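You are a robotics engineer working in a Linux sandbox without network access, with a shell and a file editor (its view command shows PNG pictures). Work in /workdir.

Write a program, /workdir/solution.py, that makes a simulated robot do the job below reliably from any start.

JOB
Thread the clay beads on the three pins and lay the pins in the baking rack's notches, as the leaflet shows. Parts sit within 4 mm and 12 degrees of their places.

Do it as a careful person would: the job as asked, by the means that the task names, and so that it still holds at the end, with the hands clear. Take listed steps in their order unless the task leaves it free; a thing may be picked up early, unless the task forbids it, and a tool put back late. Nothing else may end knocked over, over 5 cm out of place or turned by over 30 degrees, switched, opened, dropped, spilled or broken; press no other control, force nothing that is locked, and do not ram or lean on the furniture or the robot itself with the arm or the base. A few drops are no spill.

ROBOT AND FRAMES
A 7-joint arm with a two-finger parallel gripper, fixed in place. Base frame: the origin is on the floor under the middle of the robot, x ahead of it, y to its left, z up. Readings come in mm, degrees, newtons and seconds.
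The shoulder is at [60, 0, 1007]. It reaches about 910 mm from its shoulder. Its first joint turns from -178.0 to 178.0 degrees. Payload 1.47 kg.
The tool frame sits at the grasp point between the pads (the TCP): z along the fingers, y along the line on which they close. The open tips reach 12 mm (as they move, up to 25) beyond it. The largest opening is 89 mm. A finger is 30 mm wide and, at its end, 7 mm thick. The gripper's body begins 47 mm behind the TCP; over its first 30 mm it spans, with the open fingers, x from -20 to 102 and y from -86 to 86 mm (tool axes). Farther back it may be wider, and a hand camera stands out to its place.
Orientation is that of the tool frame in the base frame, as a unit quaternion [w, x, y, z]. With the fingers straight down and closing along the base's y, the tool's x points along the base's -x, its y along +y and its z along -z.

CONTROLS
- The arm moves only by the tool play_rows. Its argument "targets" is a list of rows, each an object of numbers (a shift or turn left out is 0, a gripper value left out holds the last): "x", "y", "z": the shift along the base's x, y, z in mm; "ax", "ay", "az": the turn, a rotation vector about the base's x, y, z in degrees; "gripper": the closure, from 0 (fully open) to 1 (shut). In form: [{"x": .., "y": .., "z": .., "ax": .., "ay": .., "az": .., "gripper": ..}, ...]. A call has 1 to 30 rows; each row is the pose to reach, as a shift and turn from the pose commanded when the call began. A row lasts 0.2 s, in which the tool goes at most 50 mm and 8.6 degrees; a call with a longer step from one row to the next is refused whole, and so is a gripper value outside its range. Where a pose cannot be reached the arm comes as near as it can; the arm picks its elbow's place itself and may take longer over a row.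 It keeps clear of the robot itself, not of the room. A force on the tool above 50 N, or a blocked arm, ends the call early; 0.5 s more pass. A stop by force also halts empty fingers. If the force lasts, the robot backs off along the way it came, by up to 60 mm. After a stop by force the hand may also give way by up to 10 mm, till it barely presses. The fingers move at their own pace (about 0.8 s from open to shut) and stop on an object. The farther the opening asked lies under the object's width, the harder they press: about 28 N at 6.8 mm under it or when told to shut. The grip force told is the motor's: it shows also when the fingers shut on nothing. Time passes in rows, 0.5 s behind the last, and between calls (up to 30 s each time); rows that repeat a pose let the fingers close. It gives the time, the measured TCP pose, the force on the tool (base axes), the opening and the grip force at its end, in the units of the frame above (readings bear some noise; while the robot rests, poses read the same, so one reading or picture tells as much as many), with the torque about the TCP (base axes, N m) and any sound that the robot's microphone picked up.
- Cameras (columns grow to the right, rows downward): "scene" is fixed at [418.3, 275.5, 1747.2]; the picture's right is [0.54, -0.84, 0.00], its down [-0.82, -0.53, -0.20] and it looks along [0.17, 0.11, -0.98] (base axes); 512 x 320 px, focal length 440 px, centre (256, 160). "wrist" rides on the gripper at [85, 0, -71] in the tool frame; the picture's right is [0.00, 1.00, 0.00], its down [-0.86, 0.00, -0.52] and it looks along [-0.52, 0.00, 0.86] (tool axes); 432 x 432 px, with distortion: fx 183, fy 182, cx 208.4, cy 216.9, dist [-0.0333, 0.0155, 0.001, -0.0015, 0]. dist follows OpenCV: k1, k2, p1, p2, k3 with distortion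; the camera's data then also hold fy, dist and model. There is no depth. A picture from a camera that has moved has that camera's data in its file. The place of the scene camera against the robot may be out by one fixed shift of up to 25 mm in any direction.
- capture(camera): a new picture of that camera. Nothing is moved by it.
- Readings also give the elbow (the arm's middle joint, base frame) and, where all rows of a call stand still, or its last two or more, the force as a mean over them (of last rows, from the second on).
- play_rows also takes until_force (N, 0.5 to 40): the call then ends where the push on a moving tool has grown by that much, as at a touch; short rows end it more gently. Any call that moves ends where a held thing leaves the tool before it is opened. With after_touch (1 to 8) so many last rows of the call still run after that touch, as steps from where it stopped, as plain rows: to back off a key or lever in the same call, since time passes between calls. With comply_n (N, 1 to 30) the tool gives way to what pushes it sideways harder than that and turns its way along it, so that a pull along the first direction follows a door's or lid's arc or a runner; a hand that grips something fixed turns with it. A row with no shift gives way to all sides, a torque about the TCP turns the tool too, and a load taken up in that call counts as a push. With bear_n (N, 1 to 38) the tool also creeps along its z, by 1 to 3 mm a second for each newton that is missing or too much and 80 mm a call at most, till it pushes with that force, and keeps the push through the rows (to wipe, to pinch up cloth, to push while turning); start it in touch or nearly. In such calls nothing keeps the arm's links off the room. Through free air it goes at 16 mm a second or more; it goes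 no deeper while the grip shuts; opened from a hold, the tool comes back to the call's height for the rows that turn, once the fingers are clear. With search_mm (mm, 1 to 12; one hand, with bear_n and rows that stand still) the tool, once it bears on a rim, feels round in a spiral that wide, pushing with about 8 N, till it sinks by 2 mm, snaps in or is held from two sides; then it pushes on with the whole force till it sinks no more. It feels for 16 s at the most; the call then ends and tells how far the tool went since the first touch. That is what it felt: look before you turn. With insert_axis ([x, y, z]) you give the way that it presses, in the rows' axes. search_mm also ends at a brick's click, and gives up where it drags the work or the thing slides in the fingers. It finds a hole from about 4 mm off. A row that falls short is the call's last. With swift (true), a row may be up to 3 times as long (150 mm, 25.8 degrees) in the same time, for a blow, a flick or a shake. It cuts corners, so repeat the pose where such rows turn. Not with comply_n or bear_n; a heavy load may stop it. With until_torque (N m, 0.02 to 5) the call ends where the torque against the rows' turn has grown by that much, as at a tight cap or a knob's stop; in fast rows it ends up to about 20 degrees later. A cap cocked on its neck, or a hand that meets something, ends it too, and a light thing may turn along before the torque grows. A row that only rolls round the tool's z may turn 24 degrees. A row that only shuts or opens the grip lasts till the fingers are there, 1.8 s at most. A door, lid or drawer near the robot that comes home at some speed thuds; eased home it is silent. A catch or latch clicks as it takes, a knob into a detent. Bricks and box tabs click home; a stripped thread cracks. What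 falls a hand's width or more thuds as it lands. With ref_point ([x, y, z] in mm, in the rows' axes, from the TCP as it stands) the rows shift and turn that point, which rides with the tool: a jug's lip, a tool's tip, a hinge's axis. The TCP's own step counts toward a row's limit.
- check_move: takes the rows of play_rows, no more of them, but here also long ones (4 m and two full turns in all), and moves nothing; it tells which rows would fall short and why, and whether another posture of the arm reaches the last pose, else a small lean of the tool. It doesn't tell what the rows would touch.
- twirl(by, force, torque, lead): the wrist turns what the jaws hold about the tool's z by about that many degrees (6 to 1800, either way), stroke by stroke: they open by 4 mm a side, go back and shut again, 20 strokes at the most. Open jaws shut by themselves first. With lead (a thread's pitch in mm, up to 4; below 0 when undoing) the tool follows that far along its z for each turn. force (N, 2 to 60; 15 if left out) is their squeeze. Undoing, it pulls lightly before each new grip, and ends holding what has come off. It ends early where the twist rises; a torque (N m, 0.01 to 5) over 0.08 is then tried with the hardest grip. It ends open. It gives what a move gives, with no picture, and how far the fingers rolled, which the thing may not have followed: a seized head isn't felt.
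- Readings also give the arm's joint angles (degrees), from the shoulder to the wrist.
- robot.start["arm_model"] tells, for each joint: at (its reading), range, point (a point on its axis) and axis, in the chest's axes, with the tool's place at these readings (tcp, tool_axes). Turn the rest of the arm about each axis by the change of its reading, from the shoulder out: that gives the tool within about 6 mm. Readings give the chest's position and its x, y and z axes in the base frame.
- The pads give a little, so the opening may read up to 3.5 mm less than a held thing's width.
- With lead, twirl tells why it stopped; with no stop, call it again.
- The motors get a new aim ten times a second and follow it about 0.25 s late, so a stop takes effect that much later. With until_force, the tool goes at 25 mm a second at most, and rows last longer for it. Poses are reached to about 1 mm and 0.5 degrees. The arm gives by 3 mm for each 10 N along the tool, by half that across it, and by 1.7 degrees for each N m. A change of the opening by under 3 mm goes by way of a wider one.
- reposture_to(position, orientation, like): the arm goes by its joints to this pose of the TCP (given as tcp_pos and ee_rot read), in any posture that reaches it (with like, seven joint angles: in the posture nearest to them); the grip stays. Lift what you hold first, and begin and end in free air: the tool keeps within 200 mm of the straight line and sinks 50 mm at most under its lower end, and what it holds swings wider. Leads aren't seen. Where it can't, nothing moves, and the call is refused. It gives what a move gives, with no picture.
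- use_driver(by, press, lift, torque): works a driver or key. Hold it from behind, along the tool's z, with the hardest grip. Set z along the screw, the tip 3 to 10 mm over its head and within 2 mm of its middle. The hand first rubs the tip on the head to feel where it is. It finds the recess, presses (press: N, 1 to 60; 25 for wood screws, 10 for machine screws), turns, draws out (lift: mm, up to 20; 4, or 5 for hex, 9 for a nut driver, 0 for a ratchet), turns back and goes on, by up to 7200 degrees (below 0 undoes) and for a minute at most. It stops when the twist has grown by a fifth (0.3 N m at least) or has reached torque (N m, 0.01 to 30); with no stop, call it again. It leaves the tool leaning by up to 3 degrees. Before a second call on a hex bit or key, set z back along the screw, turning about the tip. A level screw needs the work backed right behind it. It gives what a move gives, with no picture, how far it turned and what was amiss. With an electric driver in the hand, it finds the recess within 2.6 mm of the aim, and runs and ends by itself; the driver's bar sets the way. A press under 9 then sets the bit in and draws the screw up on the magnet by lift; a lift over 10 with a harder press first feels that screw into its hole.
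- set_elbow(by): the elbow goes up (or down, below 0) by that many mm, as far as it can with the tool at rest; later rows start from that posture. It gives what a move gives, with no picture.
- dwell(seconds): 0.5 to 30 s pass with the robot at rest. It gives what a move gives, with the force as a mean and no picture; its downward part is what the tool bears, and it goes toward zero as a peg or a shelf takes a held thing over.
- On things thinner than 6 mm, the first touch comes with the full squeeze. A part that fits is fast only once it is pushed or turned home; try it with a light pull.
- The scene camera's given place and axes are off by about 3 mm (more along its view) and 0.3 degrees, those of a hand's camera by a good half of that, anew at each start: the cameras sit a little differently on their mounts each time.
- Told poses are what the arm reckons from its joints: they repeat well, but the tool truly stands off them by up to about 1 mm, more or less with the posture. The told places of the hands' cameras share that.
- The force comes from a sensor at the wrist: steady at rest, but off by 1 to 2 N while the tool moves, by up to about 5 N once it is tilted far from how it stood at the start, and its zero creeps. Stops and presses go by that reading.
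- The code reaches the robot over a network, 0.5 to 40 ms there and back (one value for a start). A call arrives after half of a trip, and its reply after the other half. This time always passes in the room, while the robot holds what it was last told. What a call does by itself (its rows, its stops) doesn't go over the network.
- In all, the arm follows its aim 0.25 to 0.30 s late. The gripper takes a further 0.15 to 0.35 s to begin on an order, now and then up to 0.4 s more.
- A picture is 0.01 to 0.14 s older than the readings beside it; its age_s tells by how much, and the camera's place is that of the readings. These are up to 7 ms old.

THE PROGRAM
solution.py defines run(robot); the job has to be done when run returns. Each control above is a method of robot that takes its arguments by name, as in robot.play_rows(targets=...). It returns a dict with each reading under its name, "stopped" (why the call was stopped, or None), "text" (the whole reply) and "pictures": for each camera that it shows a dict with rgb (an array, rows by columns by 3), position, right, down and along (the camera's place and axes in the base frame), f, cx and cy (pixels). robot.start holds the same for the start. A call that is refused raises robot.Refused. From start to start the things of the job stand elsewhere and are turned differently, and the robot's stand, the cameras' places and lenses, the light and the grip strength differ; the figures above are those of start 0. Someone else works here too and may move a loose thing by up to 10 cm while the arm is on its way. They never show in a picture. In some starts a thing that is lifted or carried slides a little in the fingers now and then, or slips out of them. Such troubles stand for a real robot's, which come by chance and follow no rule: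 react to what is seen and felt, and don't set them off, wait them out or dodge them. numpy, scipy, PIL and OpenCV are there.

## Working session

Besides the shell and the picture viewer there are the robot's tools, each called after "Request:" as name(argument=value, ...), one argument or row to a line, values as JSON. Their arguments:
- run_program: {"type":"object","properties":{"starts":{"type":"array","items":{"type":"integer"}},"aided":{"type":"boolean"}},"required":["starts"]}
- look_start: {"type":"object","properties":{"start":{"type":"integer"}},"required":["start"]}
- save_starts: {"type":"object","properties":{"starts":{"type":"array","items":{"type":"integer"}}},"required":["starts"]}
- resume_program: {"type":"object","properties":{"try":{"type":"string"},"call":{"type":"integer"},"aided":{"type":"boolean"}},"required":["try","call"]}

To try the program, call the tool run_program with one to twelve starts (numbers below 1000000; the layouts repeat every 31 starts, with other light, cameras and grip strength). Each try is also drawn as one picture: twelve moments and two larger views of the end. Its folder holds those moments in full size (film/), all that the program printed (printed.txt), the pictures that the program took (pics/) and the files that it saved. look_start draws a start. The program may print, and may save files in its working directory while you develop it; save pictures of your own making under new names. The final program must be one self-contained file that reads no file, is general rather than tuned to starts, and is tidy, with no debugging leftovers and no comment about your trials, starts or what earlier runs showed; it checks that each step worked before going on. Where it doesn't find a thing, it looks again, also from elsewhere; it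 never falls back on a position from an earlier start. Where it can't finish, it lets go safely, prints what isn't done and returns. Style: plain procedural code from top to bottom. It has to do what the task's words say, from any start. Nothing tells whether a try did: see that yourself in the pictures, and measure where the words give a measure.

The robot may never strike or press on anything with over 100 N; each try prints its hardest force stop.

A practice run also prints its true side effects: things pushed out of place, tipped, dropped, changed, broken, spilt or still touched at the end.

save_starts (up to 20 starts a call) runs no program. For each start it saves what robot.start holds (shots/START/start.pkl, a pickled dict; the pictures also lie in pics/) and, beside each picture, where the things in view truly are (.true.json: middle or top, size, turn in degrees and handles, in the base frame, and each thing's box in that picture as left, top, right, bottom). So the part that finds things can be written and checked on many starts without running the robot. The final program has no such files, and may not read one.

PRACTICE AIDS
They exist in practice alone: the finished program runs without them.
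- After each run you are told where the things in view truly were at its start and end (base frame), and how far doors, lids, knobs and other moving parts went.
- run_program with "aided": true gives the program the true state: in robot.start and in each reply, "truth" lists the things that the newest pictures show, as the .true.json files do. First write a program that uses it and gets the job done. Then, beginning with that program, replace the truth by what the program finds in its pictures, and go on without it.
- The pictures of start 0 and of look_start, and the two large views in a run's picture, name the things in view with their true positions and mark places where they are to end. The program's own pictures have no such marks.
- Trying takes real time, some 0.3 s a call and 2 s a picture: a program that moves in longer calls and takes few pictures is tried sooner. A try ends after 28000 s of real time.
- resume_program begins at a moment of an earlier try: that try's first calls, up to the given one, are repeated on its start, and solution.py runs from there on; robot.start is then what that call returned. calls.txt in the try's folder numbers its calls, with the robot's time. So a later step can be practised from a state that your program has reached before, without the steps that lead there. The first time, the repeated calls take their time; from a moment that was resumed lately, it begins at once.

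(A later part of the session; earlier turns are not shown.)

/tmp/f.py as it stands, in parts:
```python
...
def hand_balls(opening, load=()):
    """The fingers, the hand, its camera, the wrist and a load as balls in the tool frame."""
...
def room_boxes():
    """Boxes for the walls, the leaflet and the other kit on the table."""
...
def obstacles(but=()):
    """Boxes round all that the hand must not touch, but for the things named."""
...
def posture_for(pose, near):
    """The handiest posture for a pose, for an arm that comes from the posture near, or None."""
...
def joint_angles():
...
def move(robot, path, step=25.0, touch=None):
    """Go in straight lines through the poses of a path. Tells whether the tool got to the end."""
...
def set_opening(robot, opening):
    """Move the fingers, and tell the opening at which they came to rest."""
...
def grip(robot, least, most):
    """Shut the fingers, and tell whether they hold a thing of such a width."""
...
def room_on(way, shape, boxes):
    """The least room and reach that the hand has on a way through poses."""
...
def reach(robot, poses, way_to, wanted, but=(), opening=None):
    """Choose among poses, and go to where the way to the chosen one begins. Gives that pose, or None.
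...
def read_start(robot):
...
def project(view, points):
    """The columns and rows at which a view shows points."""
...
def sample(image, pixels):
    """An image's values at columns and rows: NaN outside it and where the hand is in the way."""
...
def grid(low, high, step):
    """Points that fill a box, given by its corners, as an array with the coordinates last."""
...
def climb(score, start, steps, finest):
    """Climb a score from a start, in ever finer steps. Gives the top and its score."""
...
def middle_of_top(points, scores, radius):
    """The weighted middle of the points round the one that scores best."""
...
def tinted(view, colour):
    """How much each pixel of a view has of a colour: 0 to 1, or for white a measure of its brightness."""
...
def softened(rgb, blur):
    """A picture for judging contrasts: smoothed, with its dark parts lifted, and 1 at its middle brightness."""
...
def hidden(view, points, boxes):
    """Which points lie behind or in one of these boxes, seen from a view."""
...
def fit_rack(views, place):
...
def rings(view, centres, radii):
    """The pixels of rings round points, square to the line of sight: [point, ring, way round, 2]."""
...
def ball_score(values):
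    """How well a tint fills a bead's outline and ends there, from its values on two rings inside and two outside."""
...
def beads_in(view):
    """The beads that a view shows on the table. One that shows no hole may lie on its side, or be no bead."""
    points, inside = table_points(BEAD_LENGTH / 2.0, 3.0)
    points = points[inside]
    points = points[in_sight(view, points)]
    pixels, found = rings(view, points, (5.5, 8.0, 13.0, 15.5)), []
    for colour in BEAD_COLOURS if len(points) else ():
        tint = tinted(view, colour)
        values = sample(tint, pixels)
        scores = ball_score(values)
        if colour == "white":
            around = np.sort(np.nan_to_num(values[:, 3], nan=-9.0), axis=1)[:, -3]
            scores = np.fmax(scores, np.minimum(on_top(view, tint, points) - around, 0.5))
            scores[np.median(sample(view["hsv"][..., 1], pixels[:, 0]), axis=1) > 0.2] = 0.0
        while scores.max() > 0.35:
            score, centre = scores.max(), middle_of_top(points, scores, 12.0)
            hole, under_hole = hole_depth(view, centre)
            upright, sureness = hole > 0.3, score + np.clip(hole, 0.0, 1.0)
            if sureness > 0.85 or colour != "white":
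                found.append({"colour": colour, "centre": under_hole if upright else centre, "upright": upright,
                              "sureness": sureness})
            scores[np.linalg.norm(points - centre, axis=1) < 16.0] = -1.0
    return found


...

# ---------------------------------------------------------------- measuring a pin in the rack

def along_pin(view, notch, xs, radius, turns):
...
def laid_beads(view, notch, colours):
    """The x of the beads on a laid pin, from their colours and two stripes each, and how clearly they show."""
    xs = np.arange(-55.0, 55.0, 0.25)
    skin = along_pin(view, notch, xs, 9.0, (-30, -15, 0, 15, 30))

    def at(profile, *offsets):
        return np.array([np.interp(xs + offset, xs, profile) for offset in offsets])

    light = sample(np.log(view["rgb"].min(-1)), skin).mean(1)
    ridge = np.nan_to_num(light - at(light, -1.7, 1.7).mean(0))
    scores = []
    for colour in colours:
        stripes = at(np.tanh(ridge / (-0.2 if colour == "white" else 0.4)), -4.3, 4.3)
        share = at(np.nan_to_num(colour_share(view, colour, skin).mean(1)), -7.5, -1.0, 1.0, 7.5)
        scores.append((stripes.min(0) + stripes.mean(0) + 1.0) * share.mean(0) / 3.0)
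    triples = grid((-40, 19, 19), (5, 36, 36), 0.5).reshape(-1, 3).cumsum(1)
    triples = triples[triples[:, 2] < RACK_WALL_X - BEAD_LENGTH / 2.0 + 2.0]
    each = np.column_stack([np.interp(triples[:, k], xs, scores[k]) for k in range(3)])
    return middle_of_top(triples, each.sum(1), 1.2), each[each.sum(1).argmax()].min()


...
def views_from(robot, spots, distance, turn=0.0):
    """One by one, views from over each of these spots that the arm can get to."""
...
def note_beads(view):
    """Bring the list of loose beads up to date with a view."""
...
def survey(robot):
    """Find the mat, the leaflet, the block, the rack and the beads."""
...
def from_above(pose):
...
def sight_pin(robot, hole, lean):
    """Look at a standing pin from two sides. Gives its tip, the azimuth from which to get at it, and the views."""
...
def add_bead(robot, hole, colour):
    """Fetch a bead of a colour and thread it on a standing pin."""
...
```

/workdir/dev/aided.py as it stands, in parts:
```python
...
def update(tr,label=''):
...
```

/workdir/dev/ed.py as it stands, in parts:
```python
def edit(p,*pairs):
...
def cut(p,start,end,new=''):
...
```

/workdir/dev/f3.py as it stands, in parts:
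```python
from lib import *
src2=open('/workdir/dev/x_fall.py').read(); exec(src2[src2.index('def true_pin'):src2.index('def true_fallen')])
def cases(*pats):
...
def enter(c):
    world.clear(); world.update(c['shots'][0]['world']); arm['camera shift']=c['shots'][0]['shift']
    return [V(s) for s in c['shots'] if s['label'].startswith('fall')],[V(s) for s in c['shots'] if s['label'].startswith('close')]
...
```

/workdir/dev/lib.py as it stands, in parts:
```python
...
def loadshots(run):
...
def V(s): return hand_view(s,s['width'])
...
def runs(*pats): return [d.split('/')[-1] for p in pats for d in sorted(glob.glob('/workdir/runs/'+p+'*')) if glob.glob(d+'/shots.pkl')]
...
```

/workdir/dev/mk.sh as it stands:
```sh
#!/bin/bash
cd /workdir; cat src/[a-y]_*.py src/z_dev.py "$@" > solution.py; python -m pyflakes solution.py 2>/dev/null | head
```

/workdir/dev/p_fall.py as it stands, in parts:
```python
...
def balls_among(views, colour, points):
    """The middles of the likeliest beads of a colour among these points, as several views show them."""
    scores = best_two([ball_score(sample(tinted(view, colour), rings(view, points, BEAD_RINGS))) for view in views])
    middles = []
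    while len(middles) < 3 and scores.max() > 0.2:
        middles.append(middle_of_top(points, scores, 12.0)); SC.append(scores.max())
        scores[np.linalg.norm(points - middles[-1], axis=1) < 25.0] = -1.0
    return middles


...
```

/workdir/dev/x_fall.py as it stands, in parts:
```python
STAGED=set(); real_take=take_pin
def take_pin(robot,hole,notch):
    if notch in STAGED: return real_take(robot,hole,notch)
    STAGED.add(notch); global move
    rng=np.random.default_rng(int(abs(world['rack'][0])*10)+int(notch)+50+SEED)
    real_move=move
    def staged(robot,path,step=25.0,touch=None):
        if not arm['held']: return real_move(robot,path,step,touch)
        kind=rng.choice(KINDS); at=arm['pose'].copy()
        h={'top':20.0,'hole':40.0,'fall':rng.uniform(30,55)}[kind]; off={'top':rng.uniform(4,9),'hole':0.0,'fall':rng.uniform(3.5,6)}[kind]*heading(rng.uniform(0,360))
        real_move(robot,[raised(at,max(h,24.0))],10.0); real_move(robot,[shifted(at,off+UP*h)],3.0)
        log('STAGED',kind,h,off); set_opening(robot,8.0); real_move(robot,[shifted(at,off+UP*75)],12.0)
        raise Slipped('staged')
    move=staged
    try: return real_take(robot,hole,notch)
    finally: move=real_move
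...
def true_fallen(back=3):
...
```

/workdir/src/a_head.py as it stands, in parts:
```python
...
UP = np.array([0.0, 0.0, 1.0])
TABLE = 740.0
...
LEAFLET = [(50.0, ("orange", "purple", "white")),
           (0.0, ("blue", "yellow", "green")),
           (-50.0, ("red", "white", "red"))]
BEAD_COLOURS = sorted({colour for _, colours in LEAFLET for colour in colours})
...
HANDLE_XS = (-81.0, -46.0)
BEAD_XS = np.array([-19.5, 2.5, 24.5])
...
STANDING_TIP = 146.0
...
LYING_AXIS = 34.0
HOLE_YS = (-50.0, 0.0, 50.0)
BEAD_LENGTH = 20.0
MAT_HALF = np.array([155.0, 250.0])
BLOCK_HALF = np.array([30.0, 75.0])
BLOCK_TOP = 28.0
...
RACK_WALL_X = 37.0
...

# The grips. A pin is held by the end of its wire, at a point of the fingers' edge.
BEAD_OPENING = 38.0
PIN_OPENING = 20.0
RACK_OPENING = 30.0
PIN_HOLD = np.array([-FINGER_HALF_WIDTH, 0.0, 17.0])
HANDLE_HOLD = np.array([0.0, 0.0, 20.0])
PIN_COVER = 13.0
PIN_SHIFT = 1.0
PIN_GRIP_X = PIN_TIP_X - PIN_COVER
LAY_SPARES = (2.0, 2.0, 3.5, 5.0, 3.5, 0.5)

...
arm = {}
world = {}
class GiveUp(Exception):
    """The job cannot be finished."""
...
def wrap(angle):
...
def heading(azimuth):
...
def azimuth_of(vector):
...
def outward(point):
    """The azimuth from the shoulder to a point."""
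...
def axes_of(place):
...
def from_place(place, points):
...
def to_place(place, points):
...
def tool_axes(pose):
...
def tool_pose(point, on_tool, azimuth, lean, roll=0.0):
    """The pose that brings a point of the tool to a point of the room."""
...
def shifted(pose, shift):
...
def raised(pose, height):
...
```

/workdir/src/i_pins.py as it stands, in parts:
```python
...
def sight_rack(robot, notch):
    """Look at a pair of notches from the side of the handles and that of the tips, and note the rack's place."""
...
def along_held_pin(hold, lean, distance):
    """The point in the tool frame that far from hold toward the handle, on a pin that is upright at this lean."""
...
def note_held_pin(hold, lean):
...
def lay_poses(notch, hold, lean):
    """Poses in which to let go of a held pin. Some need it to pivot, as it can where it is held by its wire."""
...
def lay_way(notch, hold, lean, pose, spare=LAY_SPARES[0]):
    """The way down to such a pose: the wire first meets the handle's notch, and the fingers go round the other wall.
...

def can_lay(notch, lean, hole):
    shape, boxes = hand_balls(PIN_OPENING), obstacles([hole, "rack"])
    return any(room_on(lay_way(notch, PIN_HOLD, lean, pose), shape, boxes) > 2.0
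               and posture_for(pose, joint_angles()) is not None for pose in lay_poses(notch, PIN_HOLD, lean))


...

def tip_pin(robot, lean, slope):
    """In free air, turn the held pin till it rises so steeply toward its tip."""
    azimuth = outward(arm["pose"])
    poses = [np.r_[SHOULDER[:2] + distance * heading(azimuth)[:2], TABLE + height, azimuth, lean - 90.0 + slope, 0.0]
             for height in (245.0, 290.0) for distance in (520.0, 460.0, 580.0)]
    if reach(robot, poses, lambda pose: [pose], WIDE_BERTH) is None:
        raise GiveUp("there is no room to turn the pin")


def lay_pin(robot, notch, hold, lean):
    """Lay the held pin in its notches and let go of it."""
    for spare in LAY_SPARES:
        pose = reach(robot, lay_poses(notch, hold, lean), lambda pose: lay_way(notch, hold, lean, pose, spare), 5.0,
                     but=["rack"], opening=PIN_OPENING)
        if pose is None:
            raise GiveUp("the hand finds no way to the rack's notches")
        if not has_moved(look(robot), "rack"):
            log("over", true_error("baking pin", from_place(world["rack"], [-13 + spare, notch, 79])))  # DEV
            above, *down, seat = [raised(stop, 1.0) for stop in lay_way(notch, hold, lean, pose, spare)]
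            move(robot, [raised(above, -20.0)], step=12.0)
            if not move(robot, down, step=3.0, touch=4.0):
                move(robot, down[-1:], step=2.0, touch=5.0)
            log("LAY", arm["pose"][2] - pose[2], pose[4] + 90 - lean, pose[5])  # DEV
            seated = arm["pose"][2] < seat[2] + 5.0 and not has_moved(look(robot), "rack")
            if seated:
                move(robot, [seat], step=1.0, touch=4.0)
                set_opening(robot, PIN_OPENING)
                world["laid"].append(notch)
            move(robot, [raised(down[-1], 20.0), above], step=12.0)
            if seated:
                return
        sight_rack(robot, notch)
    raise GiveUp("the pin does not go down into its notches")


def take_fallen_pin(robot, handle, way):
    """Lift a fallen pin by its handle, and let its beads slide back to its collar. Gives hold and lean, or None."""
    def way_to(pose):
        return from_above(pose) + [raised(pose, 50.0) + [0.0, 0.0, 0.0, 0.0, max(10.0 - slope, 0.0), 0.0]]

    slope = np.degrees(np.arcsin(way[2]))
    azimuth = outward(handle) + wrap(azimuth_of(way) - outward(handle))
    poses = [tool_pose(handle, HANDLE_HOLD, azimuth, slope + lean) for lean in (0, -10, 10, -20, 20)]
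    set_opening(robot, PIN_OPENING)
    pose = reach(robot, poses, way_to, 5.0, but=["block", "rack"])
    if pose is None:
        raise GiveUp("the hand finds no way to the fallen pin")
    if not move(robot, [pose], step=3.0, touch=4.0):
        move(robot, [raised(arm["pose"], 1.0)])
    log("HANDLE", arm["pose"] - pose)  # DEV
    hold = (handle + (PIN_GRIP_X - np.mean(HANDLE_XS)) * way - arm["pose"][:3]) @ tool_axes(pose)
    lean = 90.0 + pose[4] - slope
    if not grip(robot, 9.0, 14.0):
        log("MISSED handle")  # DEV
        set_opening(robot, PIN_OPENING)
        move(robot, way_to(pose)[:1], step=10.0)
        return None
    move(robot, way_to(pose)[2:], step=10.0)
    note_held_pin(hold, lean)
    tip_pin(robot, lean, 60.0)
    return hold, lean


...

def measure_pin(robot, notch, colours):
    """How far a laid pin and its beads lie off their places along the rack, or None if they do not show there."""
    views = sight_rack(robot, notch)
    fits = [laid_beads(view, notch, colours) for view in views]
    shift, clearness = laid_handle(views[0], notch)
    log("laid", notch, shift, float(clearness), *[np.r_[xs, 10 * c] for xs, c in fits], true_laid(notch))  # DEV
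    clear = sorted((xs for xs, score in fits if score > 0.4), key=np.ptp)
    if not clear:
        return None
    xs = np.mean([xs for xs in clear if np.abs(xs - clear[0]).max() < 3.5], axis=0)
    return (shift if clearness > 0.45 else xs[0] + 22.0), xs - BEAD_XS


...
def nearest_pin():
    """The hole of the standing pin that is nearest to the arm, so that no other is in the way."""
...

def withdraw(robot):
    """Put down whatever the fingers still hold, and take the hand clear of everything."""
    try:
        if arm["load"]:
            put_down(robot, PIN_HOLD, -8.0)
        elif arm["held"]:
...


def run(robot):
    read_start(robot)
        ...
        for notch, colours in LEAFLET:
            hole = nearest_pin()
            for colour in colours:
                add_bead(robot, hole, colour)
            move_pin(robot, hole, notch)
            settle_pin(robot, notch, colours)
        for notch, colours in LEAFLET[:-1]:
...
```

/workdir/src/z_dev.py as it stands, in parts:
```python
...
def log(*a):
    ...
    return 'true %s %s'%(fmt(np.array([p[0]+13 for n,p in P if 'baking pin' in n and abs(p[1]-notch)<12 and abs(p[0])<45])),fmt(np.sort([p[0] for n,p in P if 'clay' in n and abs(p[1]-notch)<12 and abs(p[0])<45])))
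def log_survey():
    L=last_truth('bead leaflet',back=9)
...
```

```bash
cd /workdir && python3 - <<'E'
import sys; sys.path.insert(0,'dev')
from ed import *
edit('src/a_head.py',
 ('HANDLE_HOLD = np.array([0.0, 0.0, 20.0])\n',''),
 ('LAY_SPARES = (','HANDLE_HOLD = np.array([0.0, 0.0, 18.5])\nLAY_SPARES = ('),
 ('# The grips. A pin is held by the end of its wire, at a point of the fingers\' edge.','# The grips. A pin is held by the end of its wire, at a point of the fingers\' edge; a fallen one by its handle.'),
 ('HOLE_YS = (-50.0, 0.0, 50.0)\n','HOLE_YS = (-50.0, 0.0, 50.0)\nHOLE_DEPTH = 18.0\n'),
 ('BEAD_LENGTH = 20.0\n','BEAD_LENGTH = 20.0\nBEAD_RINGS = (5.5, 8.0, 13.0, 15.5)\n'))
edit('src/f_beads.py',('rings(view, points, (5.5, 8.0, 13.0, 15.5))','rings(view, points, BEAD_RINGS)'),
 ('# ---------------------------------------------------------------- measuring a pin in the rack\n','''# ---------------------------------------------------------------- finding a pin that has slipped

def beads_among(views, colour, points, least):
    """The middles of up to three beads of a colour among these points, the likeliest first, from several views."""
    scores = np.mean([ball_score(sample(tinted(view, colour), rings(view, points, BEAD_RINGS))) for view in views], 0)
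    middles = []
    while len(middles) < 3 and scores.max() > least:
        middles.append(middle_of_top(points, scores, 12.0))
        scores[np.linalg.norm(points - middles[-1], axis=1) < 25.0] = -1.0
    return middles


def pin_ways(pins):
    """The ways to the tips of pins. A pin is [x, y, z of its first bead, azimuth, slope, that bead's x on it]."""
    azimuths, slopes = np.radians(pins[:, 3:5]).T
    return np.column_stack([np.cos(azimuths) * np.cos(slopes), np.sin(azimuths) * np.cos(slopes), np.sin(slopes)])


def pin_score(views, colour):
    """A score for pins: how well views show their handle, their bare wire and their first two beads."""
    layers = [(view, softened(view["rgb"], 0.5), tinted(view, "wood"), tinted(view, colour)) for view in views]
    outer, inner = HANDLE_XS

    def score_in(pins, view, rgb, wood, tint):
        def at(image, xs, y=0.0):
            points = pins[:, None, :3] + (xs - pins[:, 5:])[..., None] * ways[:, None] + y * across[:, None]
            return sample(image, project(view, points))

        def step(inside, outside):
            return np.tanh(np.linalg.norm(np.nan_to_num(inside - outside), axis=-1) / 0.3)

        def sides(xs, inside, outside):
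            return np.array([step(at(rgb, xs, way * inside), at(rgb, xs, way * outside)) for way in (-1, 1)])

        ways = pin_ways(pins)
        across = np.cross(ways, pins[:, :3] - view["position"])
        across /= np.linalg.norm(across, axis=1, keepdims=True)
        handle = sides(np.linspace(outer + 2.0, inner - 2.0, 5), 4.7, 7.3).mean(0)
        wire = sides(np.linspace(inner + 3.0, pins[:, 5] - 13.0, 5, axis=1), 0.0, 3.3).min(0)
        beads = sides(pins[:, 5:] + [-2.0, 2.0, 19.0, 23.0], 8.8, 11.6).mean(0)
        ends = step(at(rgb, [outer + 1.5, inner - 1.5]), at(rgb, [outer - 2.0, inner + 2.0]))
        tints = (np.nan_to_num(at(wood, [outer + 2.0, inner - 1.5, inner + 1.5])) @ [0.5, 0.5, -1.0]
                 + np.nan_to_num(at(tint, pins[:, 5:] + [-7.5, 7.5, -12.5, 12.5])) @ [0.5, 0.5, -0.5, -0.5])
        return handle.mean(1) + wire.mean(1) + beads.mean(1) + 0.5 * (ends.mean(1) + tints)

    return lambda pins: np.mean([score_in(pins, *layer) for layer in layers], axis=0)


def fallen_pin(views, colour, spot, least):
    """The middle of the handle and the way to the tip of a pin that lies near a spot with this first bead, or None."""
    score, fits = pin_score(views, colour), []
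    points = np.r_[spot[:2], TABLE] + grid((-160, -160, 7), (160, 160, 46), 3.0).reshape(-1, 3)
    points = points[~hidden(views[0], points, room_boxes()[:3])]
    lies = grid((0, -20, -22), (356, 16, 38), 4.0).reshape(-1, 3)
    for bead in beads_among(views, colour, points, 0.2):
        pins = np.hstack([np.tile(bead, (len(lies), 1)), lies])
        fits.append(climb(score, pins[score(pins).argmax()], [2.0] * 6, 0.3))
    pin, clearness = max(fits, key=lambda fit: fit[1], default=(None, 0.0))
    log("fallen", len(views), pin, float(clearness))  # DEV
    if clearness < least:
        return None
    way = pin_ways(pin[None])[0]
    return pin[:3] + (np.mean(HANDLE_XS) - pin[5]) * way, way


# ---------------------------------------------------------------- measuring a pin in the rack
'''),
 ('''    triples = grid((-40, 19, 19), (5, 36, 36), 0.5).reshape(-1, 3).cumsum(1)
    triples = triples[triples[:, 2] < RACK_WALL_X - BEAD_LENGTH / 2.0 + 2.0]
    each = np.column_stack([np.interp(triples[:, k], xs, scores[k]) for k in range(3)])
    return middle_of_top(triples, each.sum(1), 1.2), each[each.sum(1).argmax()].min()''',
 '''    count = len(colours)
    rows = grid((-40, 19, 19)[:count], (5, 36, 36)[:count], 0.5).reshape(-1, count).cumsum(1)
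    rows = rows[rows[:, -1] < RACK_WALL_X - BEAD_LENGTH / 2.0 + 2.0]
    each = np.column_stack([np.interp(rows[:, k], xs, scores[k]) for k in range(count)])
    return middle_of_top(rows, each.sum(1), 1.2), each[each.sum(1).argmax()].min()'''))
cut('src/i_pins.py','def can_lay(','def tip_pin(','''def can_lay(notch, hold, lean, hole):
    shape, boxes = hand_balls(PIN_OPENING), obstacles([hole, "rack"])
    return any(room_on(lay_way(notch, hold, lean, pose), shape, boxes) > 2.0
               and posture_for(pose, joint_angles()) is not None for pose in lay_poses(notch, hold, lean))


def wire_grips(tip, leans):
    """Poses in which to hold a standing pin by the end of its wire, the handiest first."""
    options = sorted(itertools.product(leans, range(-90, 91, 15)), key=lambda o: abs(o[1]) - 4.0 * o[0])
    return [tool_pose(tip - PIN_COVER * UP, PIN_HOLD, outward(tip) + aside, lean) for lean, aside in options]


def wire_way(pose):
    """The way to such a pose from the side, and on up."""
    return [shifted(pose, 25.0 * UP - 50.0 * heading(pose[3])), pose, raised(pose, 75.0)]


def standing_tip(robot, hole):
    """The tip of a threaded pin that stands in its hole or on the block's top, or None if its last bead is not there."""
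    sighted = sight_pin(robot, hole, 45.0)
    if sighted is None:
        raise GiveUp("the hand finds no way to the threaded pin")
    tip, _, views = sighted
    column = from_place(world["block"], grid((-18, hole - 18, 103), (18, hole + 18, 133), 1.5).reshape(-1, 3))
    beads = beads_among(views, world["standing"][hole][-1], column, 0.58)
    log("top bead", [bead - tip for bead in beads])  # DEV
    if not beads:
        return None
    return np.r_[beads[0][:2], tip[2] + HOLE_DEPTH] if beads[0][2] > TABLE + 123.0 else tip


def take_pin(robot, hole, notch, tip):
    """Draw a pin out of the block by the end of its wire. Gives the hand's hold and lean, or None."""
    leans = [lean for lean in PIN_LEANS if can_lay(notch, PIN_HOLD, lean, hole)]
    set_opening(robot, PIN_OPENING)
    pose = reach(robot, wire_grips(tip, leans), wire_way, 6.0, but=[hole])
    if pose is None:
        raise GiveUp("the hand finds no way to take the pin to its notches")
    if not (move(robot, [pose], step=5.0, touch=4.0) and grip(robot, 2.0, 6.0)):
        log("MISSED pin")  # DEV
        set_opening(robot, PIN_OPENING)
        move(robot, wire_way(pose)[:1], step=10.0)
        return None
    move(robot, wire_way(pose)[2:], step=12.0)
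    note_held_pin(PIN_HOLD, pose[4])
    return PIN_HOLD, pose[4]


''')
edit('src/a_head.py',('PIN_COVER = 13.0\n','PIN_LEANS = (75.0, 70.0, 65.0)\nPIN_COVER = 13.0\n'))
edit('src/i_pins.py',('seated = arm["pose"][2] < seat[2] + 5.0 and','seated = arm["pose"][2] < seat[2] + (5.0 if hold is PIN_HOLD else 9.0) and'),
 ('return (shift if clearness > 0.45 else xs[0] + 22.0), xs - BEAD_XS','return (shift if clearness > 0.45 else xs[0] + 22.0), xs - BEAD_XS[:len(xs)]'))
cut('src/i_pins.py','def take_fallen_pin(','def measure_pin(','''def sight_fallen_pin(robot, spot, colour):
    """Look for a fallen pin round a spot, then at it from both its sides. Gives its handle and its way, or None."""
    sides = outward(spot) + np.array([180.0, 90.0, -90.0])
    for distance, least in ((280.0, 1.5), (185.0, 2.8)):
        views = list(views_from(robot, [spot + 55.0 * heading(side) for side in sides], distance))
        found = fallen_pin(views, colour, spot, least) if len(views) > 1 else None
        if found is None:
            return None
        handle, way = found
        spot, sides = handle + 40.0 * way, azimuth_of(way) + np.array([90.0, -90.0])
    note_beads(views[-1])
    return handle, way


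def take_fallen_pin(robot, hole, notch, handle, way):
    """Lift a fallen pin by its handle, and let its beads slide back to its collar. Gives hold and lean, or None."""
    def way_to(pose):
        return from_above(pose) + [raised(pose, 50.0) + [0.0, 0.0, 0.0, 0.0, max(10.0 - slope, 0.0), 0.0]]

    slope, length = np.degrees(np.arcsin(way[2])), PIN_GRIP_X - np.mean(HANDLE_XS)
    azimuth = outward(handle) + wrap(azimuth_of(way) - outward(handle))
    leans = [lean for lean in (90.0, 80.0, 100.0, 70.0, 110.0, 60.0)
             if can_lay(notch, along_held_pin(HANDLE_HOLD, lean, -length), lean, hole)]
    poses = [tool_pose(handle - back * way, HANDLE_HOLD, azimuth, lean - 90.0 + slope)
             for lean in leans for back in (0.0, 10.0)]
    set_opening(robot, PIN_OPENING)
    pose = reach(robot, poses, way_to, 4.0, but=[hole, "block"])
    if pose is None:
        raise GiveUp("the hand finds no way to the fallen pin")
    if not move(robot, [pose], step=3.0, touch=4.0):
        move(robot, [raised(arm["pose"], 1.0)])
    log("HANDLE", leans, pose[4] + 90 - slope, arm["pose"] - pose)  # DEV
    hold, lean = (handle + length * way - arm["pose"][:3]) @ tool_axes(pose), pose[4] + 90.0 - slope
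    if not grip(robot, 9.0, 14.0):
        log("MISSED handle")  # DEV
        set_opening(robot, PIN_OPENING)
        move(robot, way_to(pose)[:1], step=10.0)
        return None
    move(robot, way_to(pose)[2:], step=10.0)
    note_held_pin(hold, lean)
    tip_pin(robot, lean, 60.0)
    return hold, lean


def move_pin(robot, hole, notch):
    """Take a threaded pin to the rack, from the block or from where it has fallen. Tells whether it has fallen."""
    colours, spot = world["standing"][hole], from_place(world["block"], [0.0, hole, 0.0])
    for _ in range(6):
        sight_rack(robot, notch)
        tip = standing_tip(robot, hole)
        fallen = sight_fallen_pin(robot, spot, colours[0]) if tip is None else None
        try:
            held = None
            if tip is not None:
                held = take_pin(robot, hole, notch, tip)
            elif fallen:
                held = take_fallen_pin(robot, hole, notch, *fallen)
            if held:
                del world["standing"][hole]
                tip_pin(robot, held[1], 15.0)
                lay_pin(robot, notch, *held)
                return tip is None
        except Slipped:
            print("The pin slipped out of the fingers.")
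            log("SLIPPED pin", arm["reading"]["text"][:300])  # DEV
            world["standing"][hole], spot = colours, np.r_[arm["pose"][:2], TABLE]
        set_opening(robot, BEAD_OPENING)
    raise GiveUp("the pin is not to be seen, or the fingers get no hold of it")


def unlay_pin(robot, notch):
    """Lift a laid pin out of its notches by the end of its wire. Gives the lean at which it is upright."""
    set_opening(robot, PIN_OPENING)
    for lean in PIN_LEANS:
        poses = [pose for pose in lay_poses(notch, PIN_HOLD, lean) if pose[4] == lean - 90.0]
        pose = reach(robot, poses, lambda pose: lay_way(notch, PIN_HOLD, lean, pose), 3.0, but=["rack"])
        if pose is not None:
            above, *down = lay_way(notch, PIN_HOLD, lean, pose)[:-1]
            taken = move(robot, down, step=5.0, touch=4.0) and grip(robot, 2.0, 6.0)
            if not taken:
                set_opening(robot, PIN_OPENING)
            move(robot, [above], step=12.0)
            if taken:
                world["laid"].remove(notch)
                note_held_pin(PIN_HOLD, lean)
                return lean
    raise GiveUp("the fingers get no hold of the laid pin")


def stand_pin(robot, hole, notch, colours):
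    """Bring a laid pin with these beads back to the block, feel for its hole, and let go of it there."""
    world["standing"][hole] = colours
    sight_pin(robot, hole, 45.0)
    sight_rack(robot, notch)
    lean = unlay_pin(robot, notch)
    tip_pin(robot, lean, 15.0)
    tip_pin(robot, lean, 90.0)
    poses = wire_grips(from_place(world["block"], [0.0, hole, STANDING_TIP]), [lean])
    pose = reach(robot, poses, lambda pose: wire_way(pose)[::-1], 6.0, but=[hole], opening=PIN_OPENING)
    offsets = sorted(grid((-4.5, -4.5, 0), (4.5, 4.5, 0), 1.5).reshape(-1, 3), key=np.linalg.norm)
    for offset in offsets if pose is not None else ():
        spot = shifted(pose, offset)
        move(robot, [raised(spot, HOLE_DEPTH + 7.0)], step=10.0)
        log("peck", offset, true_peck(robot, hole))  # DEV
        if move(robot, [raised(spot, 7.0)], step=2.0, touch=3.0):
            set_opening(robot, PIN_OPENING)
            move(robot, [shifted(wire_way(spot)[0], 7.0 * UP)], step=10.0)
            return
        move(robot, [raised(arm["pose"], 4.0)])
    raise GiveUp("the pin does not go back into the block")


''')
cut('src/i_pins.py','def withdraw(','def withdraw(' if False else '    """Put down whatever','''def make_pin(robot, notch, colours):
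    """Thread a pin and lay it in its notches. One that has lost beads in a fall goes back to the block for them."""
    hole = nearest_pin()
    for _ in range(4):
        for colour in colours[len(world["standing"][hole]):]:
            add_bead(robot, hole, colour)
        kept = colours
        if move_pin(robot, hole, notch):
            set_opening(robot, RACK_OPENING)
            kept = next((colours[:count] for count in (3, 2, 1) if measure_pin(robot, notch, colours[:count])), colours)
        if kept == colours:
            return
        print("The pin has lost a bead in its fall.")
        stand_pin(robot, hole, notch, list(kept))
    raise GiveUp("the pin keeps losing its beads")


def withdraw(robot):
''')
edit('src/i_pins.py',('''            hole = nearest_pin()
            for colour in colours:
                add_bead(robot, hole, colour)
            move_pin(robot, hole, notch)
            settle_pin''','''            make_pin(robot, notch, colours)
            settle_pin'''))
edit('src/z_dev.py',('def log_survey():','''def true_peck(robot,hole): return ''
def log_survey():'''))
edit('dev/x_fall.py',('def take_pin(robot,hole,notch):','def take_pin(robot,hole,notch,tip):'),('real_take(robot,hole,notch)','real_take(robot,hole,notch,tip)'))
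open('dev/x_fall.py','a').write('''
real_sight=sight_fallen_pin
def sight_fallen_pin(robot,spot,colour):
    hole=[y for y,c in world['standing'].items() if len(c)==3][0]
    f=real_sight(robot,spot,colour); t=true_fallen()
    if f and t: log('FIT',(f[0]-t[0])@axes_of([0,0,azimuth_of(t[1])]),float(wrap(azimuth_of(f[1])-azimuth_of(t[1]))),float(np.degrees(np.arcsin(f[1][2])-np.arcsin(t[1][2]))))
    else: log('FIT none',f is not None,t is not None)
    return f
''')
E
cat > dev/x_peck.py <<'E'

def real_run(robot):
    read_start(robot); world.clear()
    world.update(beads=[], standing={hole: [] for hole in HOLE_YS}, laid=[], settled=set())
    survey(robot); notch,colours=LEAFLET[0]; hole=nearest_pin()
    for c in colours[:2]: add_bead(robot,hole,c)
    try:
        for k in range(3):
            set_opening(robot,BEAD_OPENING)
            held=take_pin(robot,hole,notch,sight_pin(robot,hole,45.0)[0]); pose=raised(arm['pose'],-75.0)
            if k==0:
                for ax in (0,90):
                    res=[]
                    for d in np.arange(-3,3.1,0.5):
                        spot=shifted(pose,d*heading(pose[3]+ax)); move(robot,[raised(spot,25.0)],step=10.0)
                        res.append(int(move(robot,[raised(spot,7.0)],step=2.0,touch=3.0))); move(robot,[raised(spot,25.0)],step=10.0)
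                    log('CAPTURE',ax,res)
                move(robot,[raised(pose,75.0)])
            del world['standing'][hole]; tip_pin(robot,held[1],15.0); lay_pin(robot,notch,*held)
            set_opening(robot,RACK_OPENING)
            log('COUNT',[measure_pin(robot,notch,colours[:n]) is not None for n in (3,2,1)])
            stand_pin(robot,hole,notch,list(colours[:2])); log('STOOD')
    except GiveUp as e: log('GAVEUP',e)
def judge(robot): pass
E
dev/mk.sh dev/x_peck.py; python3 dev/final.py /tmp/f.py
```

```text
unused top: []
UNDEFINED in laid_beads {'offsets'}
lines 1760 long: [1476, 1525]
```

Request:
run_program(
  starts=[2,7,11,13],
  aided=true,
)

```text
start 2: the program ran to its end; ended at 575 s after 483 calls; force stops 0; side effects: none; picture: runs/050_start2/film.png
truly, at the start (base frame, mm): steel baking rack middle [610.0, 63.0, 763.0], turned -95.0 degrees; baking pin middle [572.0, 165.0, 818.0], turned -90.0 degrees; red clay bead middle [569.0, -53.0, 750.0], turned -141.0 degrees; white clay bead middle [622.0, -66.0, 750.0], turned 169.0 degrees; red clay bead middle [627.0, 236.0, 750.0], turned 107.0 degrees; baking pin middle [622.0, 165.0, 818.0], turned -90.0 degrees; blue clay bead middle [648.0, -24.0, 750.0], turned 136.0 degrees; yellow clay bead middle [421.0, -203.0, 750.0], turned -93.0 degrees; green clay bead middle [555.0, -106.0, 750.0], turned -129.0 degrees; baking pin middle [672.0, 165.0, 818.0], turned -90.0 degrees; orange clay bead middle [471.0, 109.0, 750.0], turned 16.0 degrees; purple clay bead middle [463.0, 8.0, 750.0], turned 173.0 degrees; white clay bead middle [694.0, -210.0, 750.0], turned 2.0 degrees; drilled pin block middle [622.0, 165.0, 754.0], turned -90.0 degrees; dark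 green clay log middle [541.0, 409.0, 760.0], turned -110.0 degrees; medium red clay log middle [625.0, 358.0, 760.0], turned 40.0 degrees
truly, at the end (base frame, mm): steel baking rack middle [610.0, 63.0, 763.0], turned -95.0 degrees; baking pin middle [559.0, 166.0, 778.0], turned -69.0 degrees; red clay bead middle [569.0, -53.0, 750.0], turned -141.0 degrees; white clay bead middle [622.0, -66.0, 750.0], turned 169.0 degrees; red clay bead middle [627.0, 236.0, 750.0], turned 107.0 degrees; baking pin middle [622.0, 167.0, 818.0], turned -88.0 degrees; blue clay bead middle [648.0, -24.0, 750.0], turned 136.0 degrees; yellow clay bead middle [421.0, -203.0, 750.0], turned -93.0 degrees; green clay bead middle [555.0, -106.0, 750.0], turned -129.0 degrees; baking pin middle [672.0, 169.0, 818.0], turned -88.0 degrees; orange clay bead middle [559.0, 165.0, 779.0], turned 47.0 degrees; purple clay bead middle [577.0, 170.0, 788.0], turned 147.0 degrees; white clay bead middle [694.0, -210.0, 750.0], turned 2.0 degrees; drilled pin block middle [622.0, 167.0, 754.0], turned -88.0 degrees; medium red clay log middle [625.0, 358.0, 760.0], turned 40.0 degrees; dark green clay log middle [541.0, 409.0, 760.0], turned -110.0 degrees

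start 7: the program ran to its end; ended at 506 s after 381 calls; force stops 0; side effects: none; picture: runs/050_start7/film.png
truly, at the start (base frame, mm): steel baking rack middle [581.0, -122.0, 763.0], turned -179.0 degrees; baking pin middle [564.0, 58.0, 818.0], turned -96.0 degrees; red clay bead middle [394.0, -242.0, 750.0], turned -105.0 degrees; white clay bead middle [669.0, -282.0, 750.0], turned -77.0 degrees; red clay bead middle [433.0, -162.0, 750.0], turned 39.0 degrees; baking pin middle [614.0, 53.0, 818.0], turned -96.0 degrees; blue clay bead middle [680.0, -58.0, 750.0], turned 54.0 degrees; yellow clay bead middle [664.0, -351.0, 750.0], turned 110.0 degrees; green clay bead middle [533.0, -289.0, 750.0], turned 176.0 degrees; baking pin middle [664.0, 48.0, 818.0], turned -96.0 degrees; orange clay bead middle [605.0, -432.0, 750.0], turned -49.0 degrees; purple clay bead middle [607.0, -274.0, 750.0], turned -25.0 degrees; white clay bead middle [693.0, -124.0, 750.0], turned -134.0 degrees; drilled pin block middle [614.0, 53.0, 754.0], turned -96.0 degrees; medium red clay log middle [625.0, 208.0, 760.0], turned 40.0 degrees; dark green clay log middle [541.0, 259.0, 760.0], turned -110.0 degrees
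truly, at the end (base frame, mm): steel baking rack middle [582.0, -122.0, 763.0], turned -179.0 degrees; baking pin middle [564.0, 59.0, 818.0], turned -99.0 degrees; red clay bead middle [394.0, -242.0, 750.0], turned -105.0 degrees; white clay bead middle [669.0, -282.0, 750.0], turned -77.0 degrees; red clay bead middle [433.0, -162.0, 750.0], turned 39.0 degrees; baking pin middle [614.0, 53.0, 818.0], turned -96.0 degrees; blue clay bead middle [680.0, -58.0, 750.0], turned 54.0 degrees; yellow clay bead middle [664.0, -351.0, 750.0], turned 110.0 degrees; green clay bead middle [533.0, -289.0, 750.0], turned 176.0 degrees; baking pin middle [664.0, 48.0, 818.0], turned -96.0 degrees; orange clay bead middle [565.0, 59.0, 809.0], turned -127.0 degrees; purple clay bead middle [565.0, 59.0, 829.0], turned -126.0 degrees; white clay bead middle [693.0, -124.0, 750.0], turned -134.0 degrees; drilled pin block middle [614.0, 53.0, 754.0], turned -96.0 degrees; medium red clay log middle [625.0, 208.0, 760.0], turned 40.0 degrees; dark green clay log middle [541.0, 259.0, 760.0], turned -110.0 degrees

start 11: the program crashed; ended at 527 s after 409 calls; force stops 0; side effects: none; picture: runs/050_start11/film.png
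truly, at the start (base frame, mm): steel baking rack middle [607.0, -209.0, 763.0], turned -99.0 degrees; baking pin middle [618.0, -10.0, 818.0], turned -72.0 degrees; red clay bead middle [515.0, -438.0, 750.0], turned 153.0 degrees; white clay bead middle [470.0, -281.0, 750.0], turned 63.0 degrees; red clay bead middle [706.0, -356.0, 750.0], turned 38.0 degrees; baking pin middle [665.0, 5.0, 818.0], turned -72.0 degrees; blue clay bead middle [741.0, -169.0, 750.0], turned 108.0 degrees; yellow clay bead middle [467.0, -192.0, 750.0], turned 151.0 degrees; green clay bead middle [542.0, -382.0, 750.0], turned -146.0 degrees; baking pin middle [713.0, 20.0, 818.0], turned -72.0 degrees; orange clay bead middle [493.0, -92.0, 750.0], turned -31.0 degrees; purple clay bead middle [613.0, -451.0, 750.0], turned -36.0 degrees; white clay bead middle [634.0, -91.0, 750.0], turned -173.0 degrees; drilled pin block middle [665.0, 5.0, 754.0], turned -72.0 degrees; medium red clay log middle [625.0, 158.0, 760.0], turned 40.0 degrees; dark green clay log middle [541.0, 209.0, 760.0], turned -110.0 degrees
truly, at the end (base frame, mm): steel baking rack middle [607.0, -209.0, 763.0], turned -99.0 degrees; baking pin middle [586.0, -13.0, 771.0], turned -95.0 degrees; red clay bead middle [515.0, -438.0, 750.0], turned 153.0 degrees; white clay bead middle [470.0, -281.0, 750.0], turned 63.0 degrees; red clay bead middle [706.0, -356.0, 750.0], turned 38.0 degrees; baking pin middle [665.0, 5.0, 818.0], turned -72.0 degrees; blue clay bead middle [741.0, -169.0, 750.0], turned 108.0 degrees; yellow clay bead middle [467.0, -192.0, 750.0], turned 151.0 degrees; green clay bead middle [542.0, -382.0, 750.0], turned -146.0 degrees; baking pin middle [713.0, 20.0, 818.0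], turned -72.0 degrees; orange clay bead middle [603.0, -13.0, 779.0], turned -105.0 degrees; purple clay bead middle [622.0, -13.0, 785.0], turned -84.0 degrees; white clay bead middle [634.0, -91.0, 750.0], turned -173.0 degrees; drilled pin block middle [665.0, 5.0, 754.0], turned -72.0 degrees; medium red clay log middle [625.0, 158.0, 760.0], turned 40.0 degrees; dark green clay log middle [541.0, 209.0, 760.0], turned -110.0 degrees
Traceback (most recent call last):
  File "solution.py", line 1854, in run
    real_run(robot)
    ~~~~~~~~^^^^^^^
  File "solution.py", line 1876, in real_run
    del world['standing'][hole]; tip_pin(robot,held[1],15.0); lay_pin(robot,notch,*held)
                                               ~~~~^^^
TypeError: 'NoneType' object is not subscriptable

start 13: the program ran to its end; ended at 499 s after 379 calls; force stops 0; side effects: none; picture: runs/050_start13/film.png
truly, at the start (base frame, mm): steel baking rack middle [622.0, -185.0, 763.0], turned -90.0 degrees; baking pin middle [591.0, -40.0, 818.0], turned -78.0 degrees; red clay bead middle [572.0, -275.0, 750.0], turned 120.0 degrees; white clay bead middle [426.0, -413.0, 750.0], turned 87.0 degrees; red clay bead middle [700.0, -508.0, 750.0], turned 55.0 degrees; baking pin middle [640.0, -30.0, 818.0], turned -78.0 degrees; blue clay bead middle [470.0, -157.0, 750.0], turned -120.0 degrees; yellow clay bead middle [523.0, -90.0, 750.0], turned 30.0 degrees; green clay bead middle [574.0, -109.0, 750.0], turned -168.0 degrees; baking pin middle [689.0, -20.0, 818.0], turned -78.0 degrees; orange clay bead middle [631.0, -358.0, 750.0], turned 174.0 degrees; purple clay bead middle [566.0, -359.0, 750.0], turned -30.0 degrees; white clay bead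 middle [508.0, -412.0, 750.0], turned 33.0 degrees
truly, at the end (base frame, mm): steel baking rack middle [621.0, -183.0, 763.0], turned -90.0 degrees; baking pin middle [591.0, -40.0, 818.0], turned -79.0 degrees; red clay bead middle [572.0, -275.0, 750.0], turned 120.0 degrees; white clay bead middle [426.0, -413.0, 750.0], turned 87.0 degrees; red clay bead middle [700.0, -508.0, 750.0], turned 55.0 degrees; baking pin middle [640.0, -30.0, 818.0], turned -78.0 degrees; blue clay bead middle [470.0, -157.0, 750.0], turned -120.0 degrees; yellow clay bead middle [523.0, -90.0, 750.0], turned 30.0 degrees; green clay bead middle [574.0, -109.0, 750.0], turned -168.0 degrees; baking pin middle [689.0, -20.0, 818.0], turned -78.0 degrees; orange clay bead middle [592.0, -40.0, 809.0], turned 140.0 degrees; purple clay bead middle [592.0, -40.0, 829.0], turned -73.0 degrees; white clay bead middle [508.0, -412.0, 750.0], turned 33.0 degrees; drilled pin block middle [640.0, -30.0, 754.0], turned -78.0 degrees; medium red clay log middle [625.0, 157.0, 760.0], turned 40.0 degrees; dark green clay log middle [541.0, 208.0, 760.0], turned -110.0 degrees
```

```bash
cd /workdir && for d in runs/050_*; do echo "== $d"; grep -E "CAPTURE|COUNT|STOOD|GAVEUP|peck|MISSED|LAY|NO REACH|SLIP" $d/log.txt | cut -d' ' -f2- | cut -c1-70 | sed 's/peck \[.*/p/' | tr '\n' ';' ; echo; done; grep -n -A400 "COUNT" runs/050_start2/log.txt | grep -A12 -m3 "peck" | cut -c1-175 | head -30
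```

```text
== runs/050_start11
CAPTURE 0 [0, 0, 0, 0, 0, 0, 0, 0, 0, 0, 0, 0, 0];CAPTURE 90 [0, 0, 0, 0, 0, 0, 0, 0, 0, 0, 0, 0, 1];LAY 0.92 0.00 0.00;COUNT [True, True, True];p;STOOD;LAY 0.94 0.00 0.00;COUNT [False, True, True];p;p;p;p;p;p;p;p;p;p;p;p;p;p;p;p;p;p;p;p;p;p;p;p;p;p;p;p;p;p;STOOD;MISSED pin;
== runs/050_start13
CAPTURE 0 [0, 0, 0, 0, 0, 0, 0, 0, 0, 0, 0, 0, 0];CAPTURE 90 [0, 0, 0, 0, 0, 0, 0, 0, 0, 0, 0, 0, 1];LAY 1.02 0.00 0.00;COUNT [False, True, True];p;STOOD;LAY 1.02 0.00 0.00;COUNT [False, True, True];p;STOOD;LAY 1.07 0.00 0.00;COUNT [False, True, True];p;STOOD;
== runs/050_start2
CAPTURE 0 [0, 0, 0, 0, 0, 0, 0, 0, 0, 0, 0, 0, 0];CAPTURE 90 [0, 0, 0, 0, 0, 0, 0, 0, 0, 1, 1, 1, 1];LAY 0.94 20.00 0.00;COUNT [False, True, True];p;p;STOOD;LAY 1.16 20.00 0.00;COUNT [False, True, True];p;p;STOOD;LAY 1.06 20.00 0.00;COUNT [True, True, True];p;p;p;p;p;p;p;p;p;p;p;p;p;p;p;p;p;p;p;p;p;p;p;p;p;p;STOOD;
== runs/050_start7
CAPTURE 0 [0, 0, 0, 0, 0, 0, 0, 0, 0, 0, 0, 0, 0];CAPTURE 90 [0, 0, 0, 0, 0, 0, 0, 0, 0, 0, 0, 0, 0];LAY 0.84 0.00 0.00;COUNT [False, True, True];p;STOOD;LAY 1.17 0.00 0.00;COUNT [True, True, True];p;p;STOOD;LAY 0.99 0.00 0.00;COUNT [True, True, True];p;p;STOOD;
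366-284 peck [0.0, 0.0, 0.0] 
367-285 SHORT [561.9, 160.7, 898.9, 17.8, 75.0, -0.0] [-0.2, -0.6, 13.6, 0.1, -0.1, -0.1] [16.0, 27.0, 1.0, 151.0, -0.0, -73.0, -1.0] [-1.6, -1.2, -1.0] 3.40 stopped in row 5:
368-286 at [561.7, 160.1, 916.5, 17.9, 74.9, -0.1] [-0.1, 0.1, 0.4, 0.0, 0.2, -0.0] [16.0, 26.0, 1.0, 151.0, -0.0, -73.0, -1.0] [-1.2, -1.1, -1.4] 3.40 
369-286 at [560.4, 160.7, 916.9, 17.8, 75.0, 0.0] [0.5, 0.2, -0.5, 0.1, -0.1, -0.1] [17.0, 26.0, 1.0, 151.0, -0.0, -73.0, -1.0] [-1.0, -1.2, -1.8] 3.40 
370-286 peck [-1.5, 0.0, 0.0] 
371-289 at [560.4, 160.7, 898.9, 17.8, 75.0, 0.0] [0.0, 0.3, -0.3, -0.3, 0.0, -0.1] [17.0, 30.0, 1.0, 150.0, 1.0, -76.0, -1.0] [-1.1, -1.1, -1.3] 3.40 
372-290 grip 20.00 20.10 0.00 [-1.2, -1.1, -1.3]
373-292 at [512.7, 145.4, 923.9, 17.8, 75.0, 0.0] [-0.6, 0.1, -0.6, -0.3, -0.1, -0.1] [17.0, 22.0, 2.0, 161.0, 1.0, -78.0, -1.0] [-1.3, -1.1, -1.8] 20.10 
374-292 STOOD
375-293 grip 38.00 38.00 0.00 [-1.0, -1.0, -1.8]
376-293 leg [28.0, 8.0, 1.0, 142.0, -26.0, -13.0, 46.0]
377-295 at [504.0, 314.6, 896.6, 16.9, 38.5, 17.7] [0.1, 0.2, 0.4, 0.2, 0.3, 0.1] [27.0, 8.0, 3.0, 143.0, -22.0, -13.0, 42.0] [-1.1, -0.6, -0.8] 38.00 
378-295 leg [40.0, -6.0, 1.0, 124.0, -52.0, 52.0, 92.0]
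379-297 at [521.3, 238.7, 1040.0, -22.2, 45.0, 0.0] [0.0, -0.3, 0.4, 0.1, 0.1, -0.2] [34.0, -6.0, 6.0, 124.0, -52.0, 52.0, 92.0] [-1.1, -1.4, -0.9] 38.00 
380-297 leg [39.0, 2.0, 0.0, 130.0, -65.0, 43.0, 109.0]
381-298 at [521.3, 238.7, 931.3, -22.2, 45.0, 0.0] [-0.5, -0.3, -0.4, -0.1, 0.2, 0.1] [32.0, 2.0, 7.0, 130.0, -66.0, 43.0, 110.0] [-0.3, -1.0, -1.2] 38.00 
382-298 reached [567.3, 167.2, 906.3, -22.2, 45.0, 0.0] 23.15
--
509-387 peck [0.0, 0.0, 0.0] 
510-389 SHORT [561.8, 161.4, 898.9, 17.8, 75.0, 0.0] [-0.2, 0.4, 12.6, -0.3, 0.2, -0.0] [17.0, 28.0, 1.0, 151.0, 1.0, -74.0, -1.0] [-1.1, -1.2, -1.1] 3.40 stopped in row 6: th
511-389 at [561.6, 161.8, 915.5, 17.6, 75.2, -0.0] [-0.1, -0.1, 0.2, 0.4, -0.1, -0.0] [17.0, 27.0, 1.0, 151.0, -0.0, -73.0, -0.0] [-1.6, -1.2, -1.8] 3.40 
512-390 at [560.3, 161.4, 916.9, 17.8, 75.0, 0.0] [0.6, -0.6, 0.0, 0.1, 0.1, -0.0] [17.0, 26.0, 1.0, 151.0, -0.0, -73.0, -0.0] [-1.0, -1.9, -1.8] 3.40 
513-390 peck [-1.5, 0.0, 0.0] 
514-393 at [560.3, 161.4, 898.9, 17.8, 75.0, -0.0] [-0.1, -0.6, -0.4, 0.3, -0.1, 0.0] [17.0, 31.0, 1.0, 150.0, -0.0, -76.0, -0.0] [-1.3, -1.2, -1.5] 3.40 
515-394 grip 20.00 20.10 0.00 [-1.0, -1.0, -1.4]
516-395 at [512.7, 146.1, 923.9, 17.8, 75.0, 0.0] [-0.1, -0.6, -0.2, 0.3, -0.1, 0.0] [16.0, 22.0, 1.0, 161.0, -0.0, -78.0, -0.0] [-1.0, -1.3, -1.4] 20.10 
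517-395 STOOD
518-397 grip 38.00 38.00 0.00 [-1.0, -1.4, -1.6]
519-397 leg [28.0, 8.0, 1.0, 142.0, -26.0, -13.0, 46.0]
520-399 at [505.1, 312.8, 896.6, 17.1, 38.6, 17.4] [0.2, -0.4, 0.3, -0.1, 0.2, 0.1] [28.0, 8.0, 2.0, 143.0, -23.0, -13.0, 43.0] [-0.7, -0.4, -1.3] 38.00 
```

```bash
cd /workdir && cat > dev/f7.py <<'E'
from f3 import *
rows=[]
for r in runs('049_','050_','036_','041_'):
    S=loadshots(r); seen=set()
    for k in range(len(S)-1):
        if S[k]['label']=='sight_rack<measure_pin' and S[k+1]['label']==S[k]['label'] and (k+2>=len(S) or True):
            w=S[k+1]['world']; 
            if not w['laid']: continue
            notch=w['laid'][-1]
            if S[k-1]['label']==S[k]['label'] or (notch in seen and not r.startswith('050')): continue
            seen.add(notch); world.clear(); world.update(w); arm['camera shift']=S[k]['shift']
            views=[V(S[k]),V(S[k+1])]; world['rack']=fit_rack(views,world['rack'])[0]
            cols=dict(LEAFLET)[notch]
            n=len([u for u in S[k]['truth'] if 'clay bead' in u['name'] and abs(to_place(world['rack'],u['centre'])[1]-notch)<6 and abs(to_place(world['rack'],u['centre'])[0])<40 and u['centre'][2]>765])
            if n<2: continue
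            rows.append([n,BEAD_COLOURS.index(cols[2]),*[laid_beads(v,notch,cols)[1] for v in views]])
rows=np.array(rows); np.set_printoptions(precision=2)
for n in (3,2):
    for c in (1,4,5,0,2,3):
        m=rows[(rows[:,0]==n)&(rows[:,1]==c)]
        if len(m): print(n,BEAD_COLOURS[c],len(m),'max',np.percentile(m[:,2:].max(1),[0,5,50,95,100]),'min',np.percentile(m[:,2:].min(1),[0,5,50,95,100]),'mean',np.percentile(m[:,2:].mean(1),[0,5,50,95,100]))
E
python3 dev/f7.py
```

```text
3 green 24 max [0.   0.78 0.91 0.94 0.96] min [0.   0.76 0.88 0.91 0.92] mean [0.   0.77 0.9  0.92 0.92]
3 red 23 max [0.69 0.73 0.91 0.95 0.96] min [0.67 0.68 0.89 0.95 0.95] mean [0.68 0.7  0.89 0.95 0.96]
3 white 26 max [0.71 0.73 0.9  0.95 0.96] min [0.65 0.69 0.88 0.93 0.94] mean [0.69 0.7  0.89 0.94 0.95]
2 green 3 max [0.   0.   0.   0.01 0.01] min [0. 0. 0. 0. 0.] mean [0. 0. 0. 0. 0.]
2 white 16 max [0.35 0.36 0.39 0.45 0.47] min [0.31 0.31 0.35 0.38 0.39] mean [0.33 0.33 0.37 0.41 0.43]
```

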